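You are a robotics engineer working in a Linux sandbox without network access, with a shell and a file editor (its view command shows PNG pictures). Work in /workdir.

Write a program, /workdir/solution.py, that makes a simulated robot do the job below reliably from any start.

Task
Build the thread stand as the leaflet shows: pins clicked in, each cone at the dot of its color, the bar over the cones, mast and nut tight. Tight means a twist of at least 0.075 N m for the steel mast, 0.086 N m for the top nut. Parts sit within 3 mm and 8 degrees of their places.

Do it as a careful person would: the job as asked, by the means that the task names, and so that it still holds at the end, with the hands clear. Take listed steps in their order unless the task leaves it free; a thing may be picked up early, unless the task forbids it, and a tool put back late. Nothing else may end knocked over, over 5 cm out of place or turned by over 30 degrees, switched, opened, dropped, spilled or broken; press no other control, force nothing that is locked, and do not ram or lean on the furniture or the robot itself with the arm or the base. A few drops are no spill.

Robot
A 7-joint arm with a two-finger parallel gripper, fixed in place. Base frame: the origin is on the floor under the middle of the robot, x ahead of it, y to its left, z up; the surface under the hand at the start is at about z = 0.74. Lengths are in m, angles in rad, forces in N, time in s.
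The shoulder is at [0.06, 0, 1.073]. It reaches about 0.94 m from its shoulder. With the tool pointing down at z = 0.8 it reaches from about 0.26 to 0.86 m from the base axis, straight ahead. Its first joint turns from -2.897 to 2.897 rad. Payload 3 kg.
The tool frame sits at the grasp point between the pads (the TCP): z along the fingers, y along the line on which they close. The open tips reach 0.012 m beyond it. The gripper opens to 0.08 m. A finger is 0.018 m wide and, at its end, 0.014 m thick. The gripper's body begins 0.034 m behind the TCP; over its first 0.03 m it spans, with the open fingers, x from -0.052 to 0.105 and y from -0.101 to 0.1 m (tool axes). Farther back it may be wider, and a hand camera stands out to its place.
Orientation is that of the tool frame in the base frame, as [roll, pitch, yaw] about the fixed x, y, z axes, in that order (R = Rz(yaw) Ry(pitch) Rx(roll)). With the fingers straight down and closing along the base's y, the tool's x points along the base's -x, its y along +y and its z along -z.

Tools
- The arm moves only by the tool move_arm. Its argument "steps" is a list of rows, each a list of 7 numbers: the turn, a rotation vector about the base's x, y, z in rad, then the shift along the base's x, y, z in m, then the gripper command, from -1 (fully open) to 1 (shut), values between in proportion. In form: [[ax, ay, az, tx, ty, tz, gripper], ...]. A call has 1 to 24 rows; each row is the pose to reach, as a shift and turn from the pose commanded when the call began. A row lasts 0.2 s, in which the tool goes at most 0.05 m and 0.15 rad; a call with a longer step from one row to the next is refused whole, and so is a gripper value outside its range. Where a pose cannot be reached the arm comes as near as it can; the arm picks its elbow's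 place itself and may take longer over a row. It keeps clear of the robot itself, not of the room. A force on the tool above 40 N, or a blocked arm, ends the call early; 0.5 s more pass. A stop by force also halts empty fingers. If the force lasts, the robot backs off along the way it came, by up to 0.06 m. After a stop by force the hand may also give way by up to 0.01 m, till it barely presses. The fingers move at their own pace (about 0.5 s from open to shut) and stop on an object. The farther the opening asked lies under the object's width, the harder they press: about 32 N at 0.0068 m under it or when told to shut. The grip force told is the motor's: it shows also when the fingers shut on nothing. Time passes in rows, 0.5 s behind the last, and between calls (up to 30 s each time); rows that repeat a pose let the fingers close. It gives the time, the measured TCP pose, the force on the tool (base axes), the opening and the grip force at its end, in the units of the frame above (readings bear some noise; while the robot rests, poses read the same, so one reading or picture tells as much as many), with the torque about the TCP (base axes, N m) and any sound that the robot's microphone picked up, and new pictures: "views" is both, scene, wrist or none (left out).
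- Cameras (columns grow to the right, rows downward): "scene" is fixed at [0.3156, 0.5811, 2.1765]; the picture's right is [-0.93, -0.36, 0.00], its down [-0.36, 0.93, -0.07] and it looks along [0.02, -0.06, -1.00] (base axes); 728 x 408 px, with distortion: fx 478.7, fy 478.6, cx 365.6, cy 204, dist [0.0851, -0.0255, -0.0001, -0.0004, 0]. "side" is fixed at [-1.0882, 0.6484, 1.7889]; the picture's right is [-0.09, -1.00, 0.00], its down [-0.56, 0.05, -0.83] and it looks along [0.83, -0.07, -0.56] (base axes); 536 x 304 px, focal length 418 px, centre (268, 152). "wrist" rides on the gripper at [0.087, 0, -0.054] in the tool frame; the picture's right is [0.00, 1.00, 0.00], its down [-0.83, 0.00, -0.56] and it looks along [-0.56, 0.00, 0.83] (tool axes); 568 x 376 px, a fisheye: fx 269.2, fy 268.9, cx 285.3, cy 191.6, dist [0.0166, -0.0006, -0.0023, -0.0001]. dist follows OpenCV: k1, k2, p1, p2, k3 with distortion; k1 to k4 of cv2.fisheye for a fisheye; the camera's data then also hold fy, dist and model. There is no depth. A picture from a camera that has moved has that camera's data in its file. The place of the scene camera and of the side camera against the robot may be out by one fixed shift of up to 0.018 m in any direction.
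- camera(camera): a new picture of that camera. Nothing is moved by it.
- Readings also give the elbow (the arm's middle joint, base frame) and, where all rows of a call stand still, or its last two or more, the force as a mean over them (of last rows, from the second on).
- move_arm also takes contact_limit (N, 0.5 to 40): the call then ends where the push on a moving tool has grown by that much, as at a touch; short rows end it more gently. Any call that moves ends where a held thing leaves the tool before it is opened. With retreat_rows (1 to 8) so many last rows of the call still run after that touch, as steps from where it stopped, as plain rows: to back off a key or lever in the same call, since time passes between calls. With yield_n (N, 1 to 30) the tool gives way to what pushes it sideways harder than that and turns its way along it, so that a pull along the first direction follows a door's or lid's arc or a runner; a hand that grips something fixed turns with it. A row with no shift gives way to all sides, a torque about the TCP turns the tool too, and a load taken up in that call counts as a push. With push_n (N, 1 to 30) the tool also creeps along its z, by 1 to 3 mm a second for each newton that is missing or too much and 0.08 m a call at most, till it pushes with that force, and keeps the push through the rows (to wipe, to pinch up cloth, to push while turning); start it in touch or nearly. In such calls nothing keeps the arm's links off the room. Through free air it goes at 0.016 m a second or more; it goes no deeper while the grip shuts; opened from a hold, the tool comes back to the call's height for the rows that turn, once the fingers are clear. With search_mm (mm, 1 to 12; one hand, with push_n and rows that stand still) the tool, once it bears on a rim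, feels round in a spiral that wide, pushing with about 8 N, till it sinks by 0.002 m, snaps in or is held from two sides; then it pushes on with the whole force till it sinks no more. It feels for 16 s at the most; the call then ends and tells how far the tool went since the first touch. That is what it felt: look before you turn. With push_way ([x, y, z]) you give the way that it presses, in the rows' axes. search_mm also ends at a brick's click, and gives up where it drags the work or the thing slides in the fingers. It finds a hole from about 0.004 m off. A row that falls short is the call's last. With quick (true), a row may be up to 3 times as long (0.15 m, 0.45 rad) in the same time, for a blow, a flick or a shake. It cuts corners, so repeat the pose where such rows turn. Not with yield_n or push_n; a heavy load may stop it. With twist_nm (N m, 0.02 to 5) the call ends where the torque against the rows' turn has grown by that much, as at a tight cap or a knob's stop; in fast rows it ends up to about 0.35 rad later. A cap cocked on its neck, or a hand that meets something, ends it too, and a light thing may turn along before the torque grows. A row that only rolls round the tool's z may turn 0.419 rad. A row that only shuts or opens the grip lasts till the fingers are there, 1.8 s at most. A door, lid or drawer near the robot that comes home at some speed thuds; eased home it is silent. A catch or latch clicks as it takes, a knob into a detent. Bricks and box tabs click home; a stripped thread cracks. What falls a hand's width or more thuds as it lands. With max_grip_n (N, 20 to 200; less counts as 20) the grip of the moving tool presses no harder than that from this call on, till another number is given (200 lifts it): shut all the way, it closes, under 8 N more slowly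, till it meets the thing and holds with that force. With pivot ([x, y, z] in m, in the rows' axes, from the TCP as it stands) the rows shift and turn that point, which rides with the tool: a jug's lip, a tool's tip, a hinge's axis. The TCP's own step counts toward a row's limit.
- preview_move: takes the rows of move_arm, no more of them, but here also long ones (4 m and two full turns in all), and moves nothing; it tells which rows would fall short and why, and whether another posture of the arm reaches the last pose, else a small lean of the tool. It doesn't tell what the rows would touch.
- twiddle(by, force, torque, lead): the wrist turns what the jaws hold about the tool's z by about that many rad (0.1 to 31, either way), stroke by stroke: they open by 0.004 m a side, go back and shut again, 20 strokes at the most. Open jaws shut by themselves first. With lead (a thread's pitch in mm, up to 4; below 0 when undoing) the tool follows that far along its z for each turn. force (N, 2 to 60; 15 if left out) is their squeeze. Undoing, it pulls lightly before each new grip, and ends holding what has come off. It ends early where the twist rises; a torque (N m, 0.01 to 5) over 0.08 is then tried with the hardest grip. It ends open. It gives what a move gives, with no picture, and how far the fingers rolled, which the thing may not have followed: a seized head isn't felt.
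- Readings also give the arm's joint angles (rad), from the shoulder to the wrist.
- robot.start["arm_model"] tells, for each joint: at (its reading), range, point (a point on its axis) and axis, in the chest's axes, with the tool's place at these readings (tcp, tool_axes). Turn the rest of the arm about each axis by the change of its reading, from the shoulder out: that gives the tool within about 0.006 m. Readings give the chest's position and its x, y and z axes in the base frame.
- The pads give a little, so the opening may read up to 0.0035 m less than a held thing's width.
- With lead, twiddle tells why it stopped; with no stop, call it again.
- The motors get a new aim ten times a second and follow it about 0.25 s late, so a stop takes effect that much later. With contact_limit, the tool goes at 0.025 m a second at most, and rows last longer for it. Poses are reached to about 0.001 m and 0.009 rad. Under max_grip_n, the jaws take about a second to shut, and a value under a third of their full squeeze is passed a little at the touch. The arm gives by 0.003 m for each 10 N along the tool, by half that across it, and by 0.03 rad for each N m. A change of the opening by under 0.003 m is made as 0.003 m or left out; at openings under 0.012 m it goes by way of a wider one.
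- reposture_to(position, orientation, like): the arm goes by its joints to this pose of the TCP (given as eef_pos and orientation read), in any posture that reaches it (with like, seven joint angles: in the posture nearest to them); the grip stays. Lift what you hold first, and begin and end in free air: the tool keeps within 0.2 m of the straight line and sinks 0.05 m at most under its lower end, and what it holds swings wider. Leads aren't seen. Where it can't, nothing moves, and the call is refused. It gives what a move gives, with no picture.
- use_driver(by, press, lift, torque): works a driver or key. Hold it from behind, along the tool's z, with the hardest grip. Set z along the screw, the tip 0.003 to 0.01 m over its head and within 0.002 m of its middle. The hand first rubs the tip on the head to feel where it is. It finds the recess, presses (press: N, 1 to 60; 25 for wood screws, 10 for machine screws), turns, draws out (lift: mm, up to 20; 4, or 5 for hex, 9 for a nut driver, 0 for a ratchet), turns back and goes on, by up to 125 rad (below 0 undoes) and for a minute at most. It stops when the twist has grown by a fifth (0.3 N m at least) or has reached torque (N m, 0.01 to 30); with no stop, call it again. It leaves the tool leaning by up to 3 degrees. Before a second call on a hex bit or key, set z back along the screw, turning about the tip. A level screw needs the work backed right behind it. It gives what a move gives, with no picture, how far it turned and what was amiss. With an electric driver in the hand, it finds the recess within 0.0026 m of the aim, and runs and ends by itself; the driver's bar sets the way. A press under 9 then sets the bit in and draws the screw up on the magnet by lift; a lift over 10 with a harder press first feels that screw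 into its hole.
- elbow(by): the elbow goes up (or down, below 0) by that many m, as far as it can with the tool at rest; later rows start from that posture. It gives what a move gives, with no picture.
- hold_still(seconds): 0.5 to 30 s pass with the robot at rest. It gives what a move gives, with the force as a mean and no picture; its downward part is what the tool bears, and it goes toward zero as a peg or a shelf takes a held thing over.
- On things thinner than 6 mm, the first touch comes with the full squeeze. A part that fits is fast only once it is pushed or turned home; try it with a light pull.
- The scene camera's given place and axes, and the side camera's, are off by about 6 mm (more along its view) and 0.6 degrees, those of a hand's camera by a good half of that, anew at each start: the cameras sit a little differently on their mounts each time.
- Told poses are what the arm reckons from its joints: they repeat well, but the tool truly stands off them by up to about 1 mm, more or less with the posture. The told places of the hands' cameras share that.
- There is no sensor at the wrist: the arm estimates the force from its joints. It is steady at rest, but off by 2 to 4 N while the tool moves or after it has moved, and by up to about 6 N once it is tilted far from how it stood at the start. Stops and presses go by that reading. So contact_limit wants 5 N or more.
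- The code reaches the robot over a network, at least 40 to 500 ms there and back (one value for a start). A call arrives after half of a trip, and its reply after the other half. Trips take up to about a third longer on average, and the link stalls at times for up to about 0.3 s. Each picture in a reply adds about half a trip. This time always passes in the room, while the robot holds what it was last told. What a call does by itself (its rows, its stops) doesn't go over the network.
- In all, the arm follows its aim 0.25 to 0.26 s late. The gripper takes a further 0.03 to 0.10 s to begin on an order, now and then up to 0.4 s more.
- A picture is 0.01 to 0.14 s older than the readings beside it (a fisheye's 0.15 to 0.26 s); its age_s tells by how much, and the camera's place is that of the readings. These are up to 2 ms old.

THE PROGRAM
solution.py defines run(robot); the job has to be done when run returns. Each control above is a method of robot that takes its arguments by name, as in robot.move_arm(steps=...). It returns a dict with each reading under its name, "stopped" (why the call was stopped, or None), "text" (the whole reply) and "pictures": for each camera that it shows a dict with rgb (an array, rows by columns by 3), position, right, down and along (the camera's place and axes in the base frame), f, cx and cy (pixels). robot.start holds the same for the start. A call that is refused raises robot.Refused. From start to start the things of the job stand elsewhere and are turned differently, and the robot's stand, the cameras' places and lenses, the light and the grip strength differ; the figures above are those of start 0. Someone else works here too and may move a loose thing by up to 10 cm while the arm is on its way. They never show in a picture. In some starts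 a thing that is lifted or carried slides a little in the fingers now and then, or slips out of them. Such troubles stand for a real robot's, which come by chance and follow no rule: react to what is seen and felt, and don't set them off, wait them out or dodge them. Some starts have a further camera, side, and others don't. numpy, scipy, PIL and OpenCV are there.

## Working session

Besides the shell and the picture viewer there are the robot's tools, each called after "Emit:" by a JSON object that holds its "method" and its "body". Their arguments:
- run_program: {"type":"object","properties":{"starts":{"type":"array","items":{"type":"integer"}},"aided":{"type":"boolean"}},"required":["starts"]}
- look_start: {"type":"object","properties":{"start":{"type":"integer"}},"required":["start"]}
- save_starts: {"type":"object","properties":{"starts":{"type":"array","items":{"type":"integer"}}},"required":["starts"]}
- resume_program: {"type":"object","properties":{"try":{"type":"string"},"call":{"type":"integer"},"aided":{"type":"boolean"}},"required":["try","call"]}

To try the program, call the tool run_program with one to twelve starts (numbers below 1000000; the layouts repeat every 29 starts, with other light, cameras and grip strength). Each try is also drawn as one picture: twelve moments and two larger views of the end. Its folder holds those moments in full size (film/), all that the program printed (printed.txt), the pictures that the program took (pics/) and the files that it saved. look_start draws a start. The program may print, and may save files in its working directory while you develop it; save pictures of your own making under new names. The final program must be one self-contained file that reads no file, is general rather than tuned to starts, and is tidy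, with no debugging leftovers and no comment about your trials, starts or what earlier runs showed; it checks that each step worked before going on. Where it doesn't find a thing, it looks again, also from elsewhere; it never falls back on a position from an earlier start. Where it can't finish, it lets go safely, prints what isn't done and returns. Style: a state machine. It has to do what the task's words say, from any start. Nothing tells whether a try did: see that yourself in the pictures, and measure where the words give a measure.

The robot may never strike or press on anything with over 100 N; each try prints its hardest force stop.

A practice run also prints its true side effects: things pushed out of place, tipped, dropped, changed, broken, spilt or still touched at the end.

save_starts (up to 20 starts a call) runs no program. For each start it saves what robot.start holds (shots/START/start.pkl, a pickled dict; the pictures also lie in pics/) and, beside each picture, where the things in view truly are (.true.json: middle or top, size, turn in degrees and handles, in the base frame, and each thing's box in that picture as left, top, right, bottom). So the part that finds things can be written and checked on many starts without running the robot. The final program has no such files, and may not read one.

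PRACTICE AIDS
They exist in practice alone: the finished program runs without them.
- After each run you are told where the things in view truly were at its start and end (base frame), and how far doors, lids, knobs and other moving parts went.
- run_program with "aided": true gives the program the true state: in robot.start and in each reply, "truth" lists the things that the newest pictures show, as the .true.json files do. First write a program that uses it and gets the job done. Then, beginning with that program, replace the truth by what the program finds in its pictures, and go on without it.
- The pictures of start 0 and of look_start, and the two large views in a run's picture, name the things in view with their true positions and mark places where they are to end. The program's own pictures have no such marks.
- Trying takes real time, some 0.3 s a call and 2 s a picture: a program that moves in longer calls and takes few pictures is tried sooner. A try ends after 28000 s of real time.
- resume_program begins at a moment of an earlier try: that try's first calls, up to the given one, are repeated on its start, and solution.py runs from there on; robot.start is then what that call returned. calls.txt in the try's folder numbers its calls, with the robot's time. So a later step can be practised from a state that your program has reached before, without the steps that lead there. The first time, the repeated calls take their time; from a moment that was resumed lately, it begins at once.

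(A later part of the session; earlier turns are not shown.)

View /workdir/v/a.png

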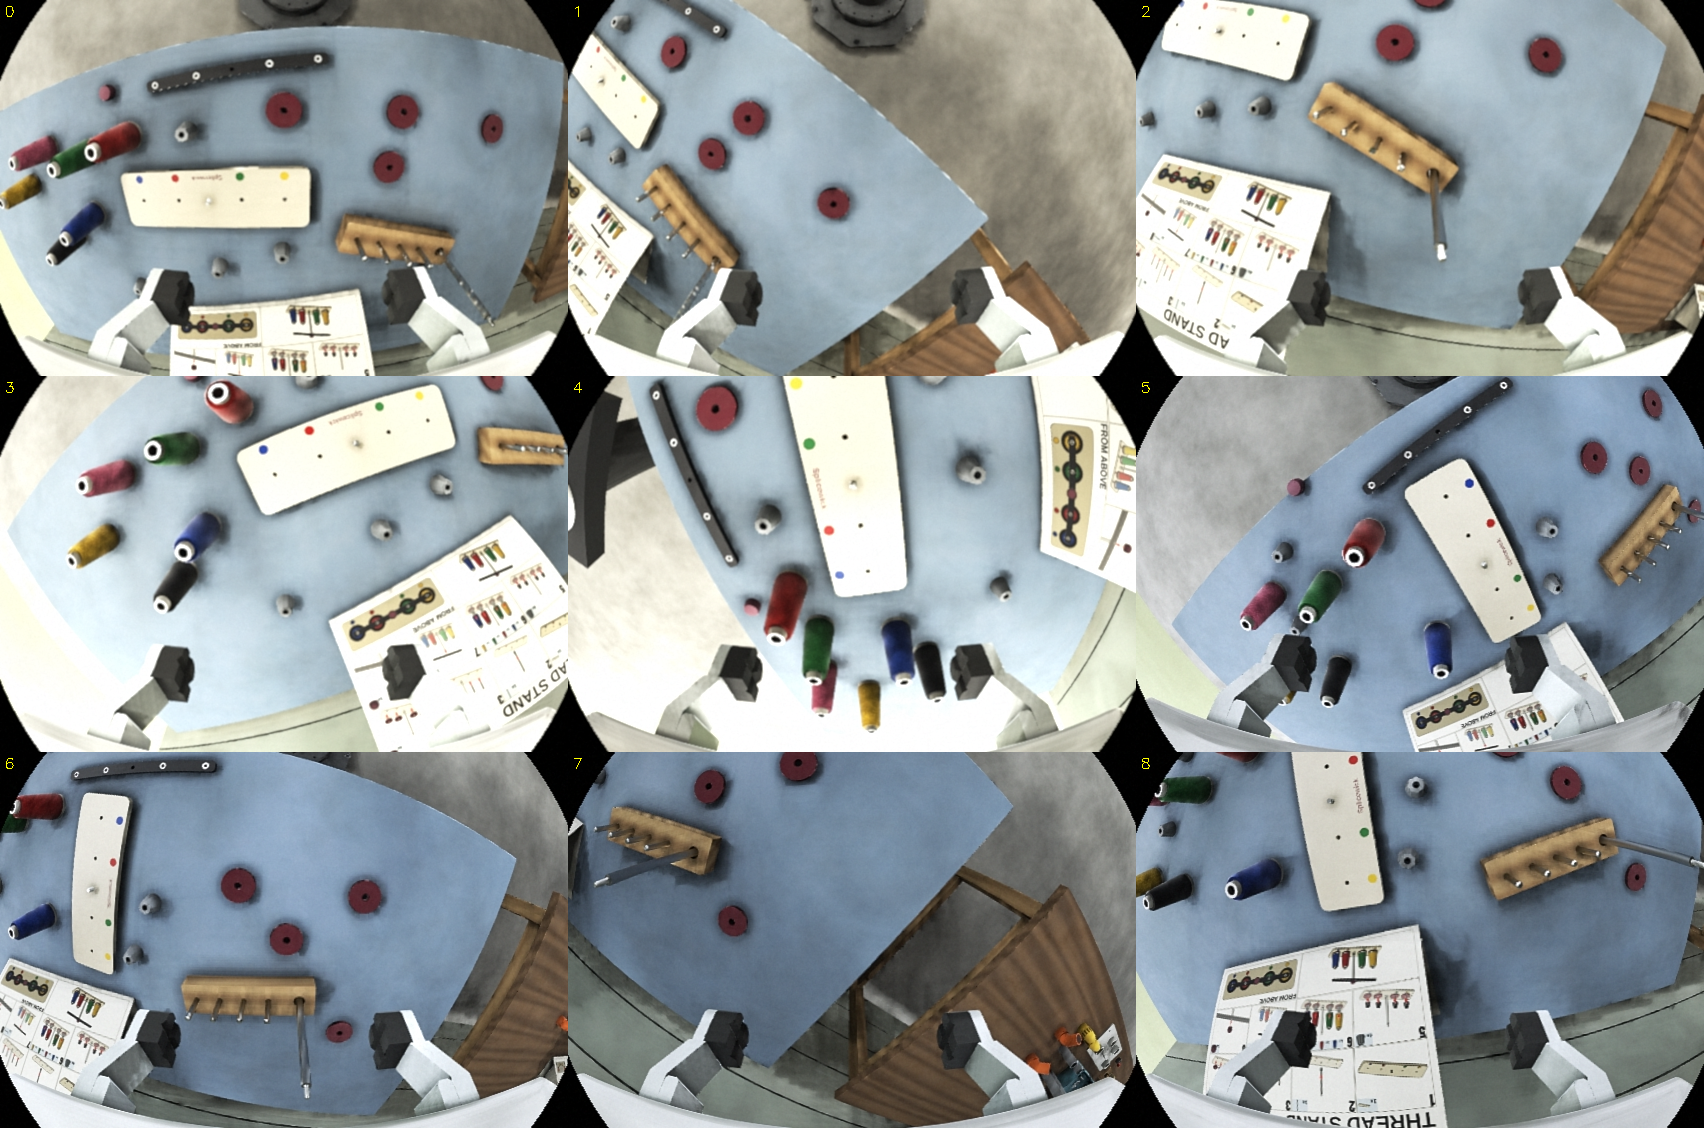

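```bash
cd /workdir && ls -la . dev runs v | head -100 && cat dev/lib0.py
```

```text
.:
total 52
drwxr-xr-x  8 agent agent 4096 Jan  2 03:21 .
drwxr-xr-x 22 root  root  4096 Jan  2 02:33 ..
drwxr-xr-x  2 agent agent 4096 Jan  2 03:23 dev
drwxr-xr-x  2 agent agent 4096 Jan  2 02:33 pics
drwxr-xr-x 16 agent agent 4096 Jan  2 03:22 runs
drwxr-xr-x 42 agent agent 4096 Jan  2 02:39 shots
-rw-r--r--  1 agent agent 6920 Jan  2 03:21 solution.py
drwxr-xr-x  3 agent agent 4096 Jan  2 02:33 start0
-rw-r--r--  1 agent agent  638 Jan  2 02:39 tab.py
-rw-r--r--  1 agent agent  720 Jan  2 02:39 tab2.py
drwxr-xr-x  2 agent agent 4096 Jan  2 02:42 v

dev:
total 19464
drwxr-xr-x 2 agent agent     4096 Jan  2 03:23 .
drwxr-xr-x 8 agent agent     4096 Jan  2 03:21 ..
-rw-r--r-- 1 agent agent 19876313 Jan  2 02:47 P6.pkl
-rw-r--r-- 1 agent agent      998 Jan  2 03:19 baryaw.py
-rw-r--r-- 1 agent agent      176 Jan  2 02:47 cal0.npy
-rw-r--r-- 1 agent agent     2729 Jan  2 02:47 calib0.py
-rw-r--r-- 1 agent agent     1763 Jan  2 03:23 colstat.py
-rw-r--r-- 1 agent agent     1015 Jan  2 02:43 handview.py
-rw-r--r-- 1 agent agent     5784 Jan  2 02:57 lib0.py
-rw-r--r-- 1 agent agent     1918 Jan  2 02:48 meas.py
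-rw-r--r-- 1 agent agent      796 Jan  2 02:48 meas2.py
-rw-r--r-- 1 agent agent     1004 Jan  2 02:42 mont.py
-rwxr-xr-x 1 agent agent      190 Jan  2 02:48 show.sh

runs:
total 64
drwxr-xr-x 16 agent agent 4096 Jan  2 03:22 .
drwxr-xr-x  8 agent agent 4096 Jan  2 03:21 ..
drwxr-xr-x  3 agent agent 4096 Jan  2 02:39 003_start7
drwxr-xr-x  4 agent agent 4096 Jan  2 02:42 004_start0
drwxr-xr-x  4 agent agent 4096 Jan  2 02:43 005_start35
drwxr-xr-x  4 agent agent 4096 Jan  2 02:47 006_start0
drwxr-xr-x  4 agent agent 4096 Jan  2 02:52 007_start0
drwxr-xr-x  4 agent agent 4096 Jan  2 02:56 008_start0
drwxr-xr-x  4 agent agent 4096 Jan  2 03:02 009_start0
drwxr-xr-x  4 agent agent 4096 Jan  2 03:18 010_start0
drwxr-xr-x  4 agent agent 4096 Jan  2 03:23 011_start1
drwxr-xr-x  4 agent agent 4096 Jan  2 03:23 011_start18
drwxr-xr-x  4 agent agent 4096 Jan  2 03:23 011_start28
drwxr-xr-x  4 agent agent 4096 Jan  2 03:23 011_start7
drwxr-xr-x  4 agent agent 4096 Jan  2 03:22 011_start8
drwxr-xr-x  4 agent agent 4096 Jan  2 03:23 011_start9

v:
total 17780
drwxr-xr-x 2 agent agent    4096 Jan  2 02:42 .
drwxr-xr-x 8 agent agent    4096 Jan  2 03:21 ..
-rw-r--r-- 1 agent agent 2856819 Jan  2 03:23 a.png
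-rw-r--r-- 1 agent agent 3655931 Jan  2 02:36 m0.png
-rw-r--r-- 1 agent agent 3750030 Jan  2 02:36 m1.png
-rw-r--r-- 1 agent agent 3810594 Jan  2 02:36 m2.png
-rw-r--r-- 1 agent agent  627960 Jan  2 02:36 m3.png
-rw-r--r-- 1 agent agent 1865444 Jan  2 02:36 scene0.png
-rw-r--r-- 1 agent agent 1615670 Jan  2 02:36 wrist0.png
import numpy as np, cv2, pickle
from scipy.spatial.transform import Rotation as Rot

def cam_R(p): return np.array([p['right'],p['down'],p['along']],float)
def project(p,X):
    X=np.asarray(X,float); c=(X-np.asarray(p['position']))@cam_R(p).T
    fy=p.get('fy',p['f']); d=p.get('dist')
    if p.get('model')=='fisheye':
        r=np.hypot(c[...,0],c[...,1]); th=np.arctan2(r,c[...,2]); t2=th*th
        s=th*(1+t2*(d[0]+t2*(d[1]+t2*(d[2]+t2*d[3]))))/np.maximum(r,1e-12)
        x,y=c[...,0]*s,c[...,1]*s
    else:
        x,y=c[...,0]/c[...,2],c[...,1]/c[...,2]
        if d is not None:
            r2=x*x+y*y; k=1+r2*(d[0]+r2*(d[1]+r2*d[4]))
            x,y=x*k+2*d[2]*x*y+d[3]*(r2+2*x*x), y*k+d[2]*(r2+2*y*y)+2*d[3]*x*y
    return np.stack([p['cx']+p['f']*x,p['cy']+fy*y],-1)
def ray(p,uv):
    uv=np.asarray(uv,float); fy=p.get('fy',p['f']); d=p.get('dist')
    x=(uv[...,0]-p['cx'])/p['f']; y=(uv[...,1]-p['cy'])/fy
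    if p.get('model')=='fisheye':
        rd=np.hypot(x,y); th=rd.copy()
        for _ in range(8):
            t2=th*th; th=rd/(1+t2*(d[0]+t2*(d[1]+t2*(d[2]+t2*d[3]))))
        s=np.sin(th)/np.maximum(rd,1e-12); c=np.stack([x*s,y*s,np.cos(th)],-1)
    else:
        x0,y0=x,y
        if d is not None:
            for _ in range(10):
                r2=x*x+y*y; k=1+r2*(d[0]+r2*(d[1]+r2*d[4]))
                x,y=(x0-2*d[2]*x*y-d[3]*(r2+2*x*x))/k,(y0-d[2]*(r2+2*y*y)-2*d[3]*x*y)/k
        c=np.stack([x,y,np.ones_like(x)],-1); c/=np.linalg.norm(c,axis=-1,keepdims=True)
    return c@cam_R(p)
def onplane(p,uv,z):
    d=ray(p,uv); o=np.asarray(p['position']); return o+d*((z-o[2])/d[...,2])[...,None]
def down(yaw,tilt=0.0):
    """yaw: direction the camera looks (tool -x)."""
    return (Rot.from_euler('z',yaw)*Rot.from_euler('y',-tilt)).as_matrix()@np.diag([-1.,1,-1])
class Arm:
    def __init__(s,robot):
        s.r=robot; s.last=robot.start; s.sync(); s.g=-1; s.log=[]
    def meas(s):
        return np.array(s.last['eef_pos']),Rot.from_euler('xyz',s.last['orientation']).as_matrix()
    def sync(s): s.p,s.R=s.meas()
    def note(s,o,tag=''):
        s.last=o
        print(tag,'t',o['time_s'],'cmd',np.round(s.p,4),'pos',o['eef_pos'],o['orientation'],'F',o['ft_force'],'M',o['moment'],'w',o['gripper_width'],o['grasp_force'],'stop',o['stopped'])
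        extra=[l for l in o['text'].split('\n') if l.split(':')[0] not in ('time_s','eef_pos','orientation','ft_force','moment','gripper_width','grasp_force','joint angles','elbow','chest position','chest axes')]
        if extra: print('    ',extra)
        if o.get('pictures'):
            s.log.append({k:v for k,v in o.items()}); pickle.dump(s.log,open('log.pkl','wb'))
        return o
    def go(s,p=None,R=None,g=None,step=0.04,hold=0,tag='',**kw):
        p=s.p if p is None else np.array(p,float); R=s.R if R is None else R
        if g is not None: s.g=g
        views=kw.pop('views',None)
        while True:
            rv=Rot.from_matrix(R@s.R.T).as_rotvec(); d=p-s.p
            n=max(1,int(np.ceil(max(np.linalg.norm(d)/step,np.linalg.norm(rv)/0.14))))
            m=min(n,24-hold)
            rows=[[*(rv*(i+1)/n),*(d*(i+1)/n),s.g] for i in range(m)]
            if m==n: rows+=[rows[-1]]*hold
            rows=[[float(x) for x in r] for r in rows]
            k=dict(kw)
            if views and m==n: k['views']=views
            o=s.r.move_arm(steps=rows,**k)
            s.p=s.p+d*m/n; s.R=Rot.from_rotvec(rv*m/n).as_matrix()@s.R
            s.note(o,tag)
            if o['stopped'] or 'push_n' in kw or 'yield_n' in kw: s.sync(); return o
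            if m==n: return o
    def shot(s,c='wrist'):
        o=s.r.camera(camera=c); s.log.append(dict(o)); pickle.dump(s.log,open('log.pkl','wb')); return o['pictures'][c]
def campose(cpos,yaw,pitch):
    """tool pose so wrist camera is at cpos, looks toward yaw, tilted by tool tilt"""
    R=down(yaw,pitch); return np.array(cpos)-R@np.array([0.087,0,-0.054]),R
def _note(s,o,tag=''):
    s.last=o
    extra=[l for l in o['text'].split('\n') if l.split(':')[0] not in ('time_s','eef_pos','orientation','ft_force','moment','gripper_width','grasp_force','joint angles','elbow','chest position','chest axes','pictures',"joints allow a turn about the tool's z of")]
    s.n=getattr(s,'n',0)+1
    if tag or o['stopped'] or any('mean force' not in e for e in extra):
        print(s.n,tag,'t',o['time_s'],'pos',o['eef_pos'],o['orientation'],'F',o['ft_force'],'M',o['moment'],'w',o['gripper_width'],o['grasp_force'],'stop',o['stopped'],extra)
    if o.get('pictures'):
        s.log.append({k:v for k,v in o.items()}); pickle.dump(s.log,open('log.pkl','wb'))
    return o
Arm.note=_note
def wg(w): return 1-w/0.04
def _note(s,o,tag=''):
    s.last=o
    extra=[l for l in o['text'].split('\n') if l.split(':')[0] not in ('time_s','eef_pos','orientation','ft_force','moment','gripper_width','grasp_force','joint angles','elbow','chest position','chest axes','pictures',"joints allow a turn about the tool's z of",'stopped','mean force') and not l.startswith('stopped')]
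    s.n=getattr(s,'n',0)+1
    if tag or o['stopped'] or extra:
        print(s.n,tag,o['time_s'],o['eef_pos'],'F',o.get('mean force',o['ft_force']),'Mz',o['moment'][2],'w',o['gripper_width'],(o['stopped'] or '').split(';')[0][8:60],*extra)
    if o.get('pictures'):
        s.log.append({k:v for k,v in o.items()}); pickle.dump(s.log,open('log.pkl','wb'))
    return o
Arm.note=_note
def _settle(s,p,R=None):
    p=np.array(p); R=s.R if R is None else R; s.go(p,R,hold=1); es=[]
    for i in range(4):
        m,Rm=s.meas(); e=p-m; er=Rot.from_matrix(R@Rm.T).as_rotvec(); es.append((np.round(e*1e3,1).tolist(),round(np.linalg.norm(er[:2])*1e3)))
        if np.linalg.norm(e[:2])<0.0002: break
        s.go(s.p+e*[1,1,0],hold=1)
    print('  settle',es)
Arm.settle=_settle
```

```bash
cd /workdir && cat solution.py && cat dev/calib0.py && cat dev/mont.py dev/show.sh
```

```text
import numpy as np, cv2, pickle
from scipy.spatial.transform import Rotation as Rot

def cam_R(p): return np.array([p['right'],p['down'],p['along']],float)
def project(p,X):
    X=np.asarray(X,float); c=(X-np.asarray(p['position']))@cam_R(p).T
    fy=p.get('fy',p['f']); d=p.get('dist')
    if p.get('model')=='fisheye':
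        r=np.hypot(c[...,0],c[...,1]); th=np.arctan2(r,c[...,2]); t2=th*th
        s=th*(1+t2*(d[0]+t2*(d[1]+t2*(d[2]+t2*d[3]))))/np.maximum(r,1e-12)
        x,y=c[...,0]*s,c[...,1]*s
    else:
        x,y=c[...,0]/c[...,2],c[...,1]/c[...,2]
        if d is not None:
            r2=x*x+y*y; k=1+r2*(d[0]+r2*(d[1]+r2*d[4]))
            x,y=x*k+2*d[2]*x*y+d[3]*(r2+2*x*x), y*k+d[2]*(r2+2*y*y)+2*d[3]*x*y
    return np.stack([p['cx']+p['f']*x,p['cy']+fy*y],-1)
def ray(p,uv):
    uv=np.asarray(uv,float); fy=p.get('fy',p['f']); d=p.get('dist')
    x=(uv[...,0]-p['cx'])/p['f']; y=(uv[...,1]-p['cy'])/fy
    if p.get('model')=='fisheye':
        rd=np.hypot(x,y); th=rd.copy()
        for _ in range(8):
            t2=th*th; th=rd/(1+t2*(d[0]+t2*(d[1]+t2*(d[2]+t2*d[3]))))
        s=np.sin(th)/np.maximum(rd,1e-12); c=np.stack([x*s,y*s,np.cos(th)],-1)
    else:
        x0,y0=x,y
        if d is not None:
            for _ in range(10):
                r2=x*x+y*y; k=1+r2*(d[0]+r2*(d[1]+r2*d[4]))
                x,y=(x0-2*d[2]*x*y-d[3]*(r2+2*x*x))/k,(y0-d[2]*(r2+2*y*y)-2*d[3]*x*y)/k
        c=np.stack([x,y,np.ones_like(x)],-1); c/=np.linalg.norm(c,axis=-1,keepdims=True)
    return c@cam_R(p)
def onplane(p,uv,z):
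    d=ray(p,uv); o=np.asarray(p['position']); return o+d*((z-o[2])/d[...,2])[...,None]
def down(yaw,tilt=0.0):
    """yaw: direction the camera looks (tool -x)."""
    return (Rot.from_euler('z',yaw)*Rot.from_euler('y',-tilt)).as_matrix()@np.diag([-1.,1,-1])
class Arm:
    def __init__(s,robot):
        s.r=robot; s.last=robot.start; s.sync(); s.g=-1; s.log=[]
    def meas(s):
        return np.array(s.last['eef_pos']),Rot.from_euler('xyz',s.last['orientation']).as_matrix()
    def sync(s): s.p,s.R=s.meas()
    def note(s,o,tag=''):
        s.last=o
        print(tag,'t',o['time_s'],'cmd',np.round(s.p,4),'pos',o['eef_pos'],o['orientation'],'F',o['ft_force'],'M',o['moment'],'w',o['gripper_width'],o['grasp_force'],'stop',o['stopped'])
        extra=[l for l in o['text'].split('\n') if l.split(':')[0] not in ('time_s','eef_pos','orientation','ft_force','moment','gripper_width','grasp_force','joint angles','elbow','chest position','chest axes')]
        if extra: print('    ',extra)
        if o.get('pictures'):
            s.log.append({k:v for k,v in o.items()}); pickle.dump(s.log,open('log.pkl','wb'))
        return o
    def go(s,p=None,R=None,g=None,step=0.04,hold=0,tag='',**kw):
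        p=s.p if p is None else np.array(p,float); R=s.R if R is None else R
        if g is not None: s.g=g
        views=kw.pop('views',None)
        while True:
            rv=Rot.from_matrix(R@s.R.T).as_rotvec(); d=p-s.p
            n=max(1,int(np.ceil(max(np.linalg.norm(d)/step,np.linalg.norm(rv)/0.14))))
            m=min(n,24-hold)
            rows=[[*(rv*(i+1)/n),*(d*(i+1)/n),s.g] for i in range(m)]
            if m==n: rows+=[rows[-1]]*hold
            rows=[[float(x) for x in r] for r in rows]
            k=dict(kw)
            if views and m==n: k['views']=views
            o=s.r.move_arm(steps=rows,**k)
            s.p=s.p+d*m/n; s.R=Rot.from_rotvec(rv*m/n).as_matrix()@s.R
            s.note(o,tag)
            if o['stopped'] or 'push_n' in kw or 'yield_n' in kw: s.sync(); return o
            if m==n: return o
    def shot(s,c='wrist'):
        o=s.r.camera(camera=c); s.log.append(dict(o)); pickle.dump(s.log,open('log.pkl','wb')); return o['pictures'][c]
def campose(cpos,yaw,pitch):
    """tool pose so wrist camera is at cpos, looks toward yaw, tilted by tool tilt"""
    R=down(yaw,pitch); return np.array(cpos)-R@np.array([0.087,0,-0.054]),R
def _note(s,o,tag=''):
    s.last=o
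    extra=[l for l in o['text'].split('\n') if l.split(':')[0] not in ('time_s','eef_pos','orientation','ft_force','moment','gripper_width','grasp_force','joint angles','elbow','chest position','chest axes','pictures',"joints allow a turn about the tool's z of")]
    s.n=getattr(s,'n',0)+1
    if tag or o['stopped'] or any('mean force' not in e for e in extra):
        print(s.n,tag,'t',o['time_s'],'pos',o['eef_pos'],o['orientation'],'F',o['ft_force'],'M',o['moment'],'w',o['gripper_width'],o['grasp_force'],'stop',o['stopped'],extra)
    if o.get('pictures'):
        s.log.append({k:v for k,v in o.items()}); pickle.dump(s.log,open('log.pkl','wb'))
    return o
Arm.note=_note
def wg(w): return 1-w/0.04
def _note(s,o,tag=''):
    s.last=o
    extra=[l for l in o['text'].split('\n') if l.split(':')[0] not in ('time_s','eef_pos','orientation','ft_force','moment','gripper_width','grasp_force','joint angles','elbow','chest position','chest axes','pictures',"joints allow a turn about the tool's z of",'stopped','mean force') and not l.startswith('stopped')]
    s.n=getattr(s,'n',0)+1
    if tag or o['stopped'] or extra:
        print(s.n,tag,o['time_s'],o['eef_pos'],'F',o.get('mean force',o['ft_force']),'Mz',o['moment'][2],'w',o['gripper_width'],(o['stopped'] or '').split(';')[0][8:60],*extra)
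    if o.get('pictures'):
        s.log.append({k:v for k,v in o.items()}); pickle.dump(s.log,open('log.pkl','wb'))
    return o
Arm.note=_note
def _settle(s,p,R=None):
    p=np.array(p); R=s.R if R is None else R; s.go(p,R,hold=1); es=[]
    for i in range(4):
        m,Rm=s.meas(); e=p-m; er=Rot.from_matrix(R@Rm.T).as_rotvec(); es.append((np.round(e*1e3,1).tolist(),round(np.linalg.norm(er[:2])*1e3)))
        if np.linalg.norm(e[:2])<0.0002: break
        s.go(s.p+e*[1,1,0],hold=1)
    print('  settle',es)
Arm.settle=_settle
def run(robot):
    a=Arm(robot)
    sc=robot.start['pictures']['scene']
    az,r=np.meshgrid(np.radians(np.arange(-130,131,2)),np.arange(0.3,0.86,0.02))
    uv=project(sc,np.stack([0.06+r*np.cos(az),r*np.sin(az),r*0+0.74],-1)).astype(np.float32)
    im=cv2.remap(sc['rgb'],uv[...,0],uv[...,1],cv2.INTER_LINEAR).astype(float)
    blue=(im[...,2]>1.15*im[...,0]+4)&(im[...,2]>70)
    A=az[0][blue.sum(0)>=4]; lo,hi=A.min()+0.25,A.max()-0.25
    n=int(np.ceil((hi-lo)/0.55))+1
    def pol(az,r,z,t): a.go([0.06+r*np.cos(az),r*np.sin(az),z],down(az,t),hold=2,views='wrist')
    a.go([*a.p[:2],1.08])
    for x in np.linspace(lo,hi,n): pol(x,0.46,1.08,-0.2)
    for x in np.linspace(hi,lo,n): pol(x,0.66,1.08,-0.15)
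    b=[t for t in robot.start['truth'] if t['name']=='thread stand base'][0]['centre']; B=np.array(b); x=np.arctan2(b[1],b[0]-0.06)
    a.go([*b[:2],1.08],down(x))
    for y,z,t in [(0,0.2,0),(-1.5,0.2,0),(1.5,0.2,0),(3,0.2,0),(1.5,0.2,-0.3),(0,0.12,0)]:
        a.go(B+[0,0,z+0.05*(z>0.15)],down(x+y,t),hold=2,views='wrist')
    print(np.degrees([lo,hi]).round(),a.last['joint angles'],robot.elbow(by=0.3)['joint angles'])
import sys; sys.path.insert(0,'dev')
from lib0 import *; from mont import mont
from scipy.optimize import least_squares
L=pickle.load(open('runs/006_start0/log.pkl','rb'))
P=[o['pictures']['wrist'] for o in L]
def rect(p,c,yaw,z,hx,hy,res):
    xs=np.arange(-hx,hx+1e-9,res); ys=np.arange(hy,-hy-1e-9,-res); X,Y=np.meshgrid(xs,ys)
    W=np.stack([c[0]+X*np.cos(yaw)-Y*np.sin(yaw),c[1]+X*np.sin(yaw)+Y*np.cos(yaw),np.full_like(X,z)],-1)
    uv=project(p,W).astype(np.float32)
    return cv2.remap(p['rgb'],uv[...,0],uv[...,1],cv2.INTER_CUBIC),W
c=np.array([0.347,0.417]); yaw=np.radians(-45)
guess=[(x,0) for x in (-.13,-.057,.057,.13)]+[(x,-0.04) for x in (-.13,-.057,.057,.13)]
obs=[]
for i,p in enumerate(P[:12]):
    for j,(x,y) in enumerate(guess):
        cc=c+[x*np.cos(yaw)-y*np.sin(yaw),x*np.sin(yaw)+y*np.cos(yaw)]
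        im,W=rect(p,cc,yaw,0.754,0.018,0.018,0.0003)
        m=im.astype(float).min(2); bg=np.percentile(m,70)
        n,lab,st,ce=cv2.connectedComponentsWithStats((m<bg*0.65).astype(np.uint8))
        for k in range(1,n):
            s=st[k]
            if s[0]>0 and s[1]>0 and s[0]+s[2]<121 and s[1]+s[3]<121 and s[4]>100 and 0.8<s[2]/s[3]<1.25:
                X=W[lab==k].mean(0); obs.append((i,j,project(p,X),2*np.sqrt(s[4]/np.pi)*0.3))
def fix(p,x):
    q=dict(p); R=cam_R(p)
    q['position']=np.array(p['position'])+x[:3]@R
    R2=Rot.from_rotvec(x[3:6]).as_matrix()@R
    q['right'],q['down'],q['along']=R2
    if len(x)>6: q['f']=p['f']*(1+x[6]); q['fy']=p['fy']*(1+x[6])
    return q
def res(x,nk):
    Q=[fix(p,x[:nk]) for p in P[:12]]; X=x[8:].reshape(8,2)
    return np.concatenate([project(Q[i],[*X[j],x[7]])-uv for i,j,uv,_ in obs])
x0=np.r_[np.zeros(7),0.754,np.ravel([c+[x*np.cos(yaw)-y*np.sin(yaw),x*np.sin(yaw)+y*np.cos(yaw)] for x,y in guess])]
for nk in (7,6):
    r=least_squares(res,x0,args=(nk,),loss='soft_l1',f_scale=0.5,x_scale=0.001)
    print(len(obs),'rms',np.sqrt(np.mean(r.fun**2)),np.round(r.x[:3]*1e3,2),np.round(np.degrees(r.x[3:6]),3),r.x[6:8])
    X=r.x[8:].reshape(8,2)-c; print(X.mean(0), np.round(X@np.array([[np.cos(yaw),-np.sin(yaw)],[np.sin(yaw),np.cos(yaw)]])*1e3,2).tolist())
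for i in range(12):
    k=[n for n,o in enumerate(obs) if o[0]==i]; e=r.fun.reshape(-1,2)[k]; print(i,len(k),np.round(e.mean(0),2),np.round(e.std(0),2))
print([round(np.mean([o[3] for o in obs if o[1]==j]),2) for j in range(8)])
np.save('dev/cal0.npy',r.x[:6])
pickle.dump([fix(p,r.x[:6]) for p in P],open('dev/P6.pkl','wb'))
for o in L[:4]:
    p=o['pictures']['wrist']; R=Rot.from_euler('xyz',o['orientation']).as_matrix()
    print((p['position']-o['eef_pos'])@R, (cam_R(p)@R).round(4).tolist(), p['position'])
mont([p['rgb'][...,::-1].copy() for p in P[12:21]],'v/a.png',3,1.1)
import sys,cv2,numpy as np
def mont(files,out,cols=2,scale=1.5,crop=None,labels=None):
    ims=[]
    for i,f in enumerate(files):
        im=cv2.imread(f) if isinstance(f,str) else f
        if crop: im=im[crop[1]:crop[3],crop[0]:crop[2]]
        im=cv2.resize(im,None,fx=scale,fy=scale,interpolation=cv2.INTER_CUBIC)
        t=labels[i] if labels else (f.split('/')[-1] if isinstance(f,str) else str(i))
        cv2.putText(im,t,(4,16),0,0.5,(0,255,255),1)
        ims.append(im)
    H=max(i.shape[0] for i in ims); W=max(i.shape[1] for i in ims)
    ims=[cv2.copyMakeBorder(i,0,H-i.shape[0],0,W-i.shape[1],0) for i in ims]
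    while len(ims)%cols: ims.append(np.zeros_like(ims[0]))
    cv2.imwrite(out,np.vstack([np.hstack(ims[i:i+cols]) for i in range(0,len(ims),cols)]))
if __name__=='__main__':
    out,cols,scale=sys.argv[1],int(sys.argv[2]),float(sys.argv[3])
    fs=sys.argv[4:]; crop=None
    if ',' in fs[0]: crop=[int(x) for x in fs[0].split(',')]; fs=fs[1:]
    mont(fs,out,cols,scale,crop)
#!/bin/bash
# usage: show.sh run cols scale [crop] ; montage of all wrist pics but the first
r=$(ls -d runs/$1_*); python3 dev/mont.py v/a.png $2 $3 $4 $(ls $r/pics/*wrist.png | tail -n +2)
```

```bash
cd /workdir && ls runs/011_start1 runs/011_start1/pics | head -60; python3 dev/mont.py v/a.png 3 1.0 $(ls runs/011_start1/pics/*wrist.png | head -12)
```

```text
runs/011_start1:
calls.txt
film
film.png
log.pkl
pics
printed.txt
solution.py

runs/011_start1/pics:
000_scene.json
000_scene.png
000_side.json
000_side.png
000_wrist.json
000_wrist.png
002_wrist.json
002_wrist.png
003_wrist.json
003_wrist.png
005_wrist.json
005_wrist.png
006_wrist.json
006_wrist.png
007_wrist.json
007_wrist.png
009_wrist.json
009_wrist.png
010_wrist.json
010_wrist.png
011_wrist.json
011_wrist.png
014_wrist.json
014_wrist.png
015_wrist.json
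015_wrist.png
017_wrist.json
017_wrist.png
019_wrist.json
019_wrist.png
020_wrist.json
020_wrist.png
022_wrist.json
022_wrist.png
```

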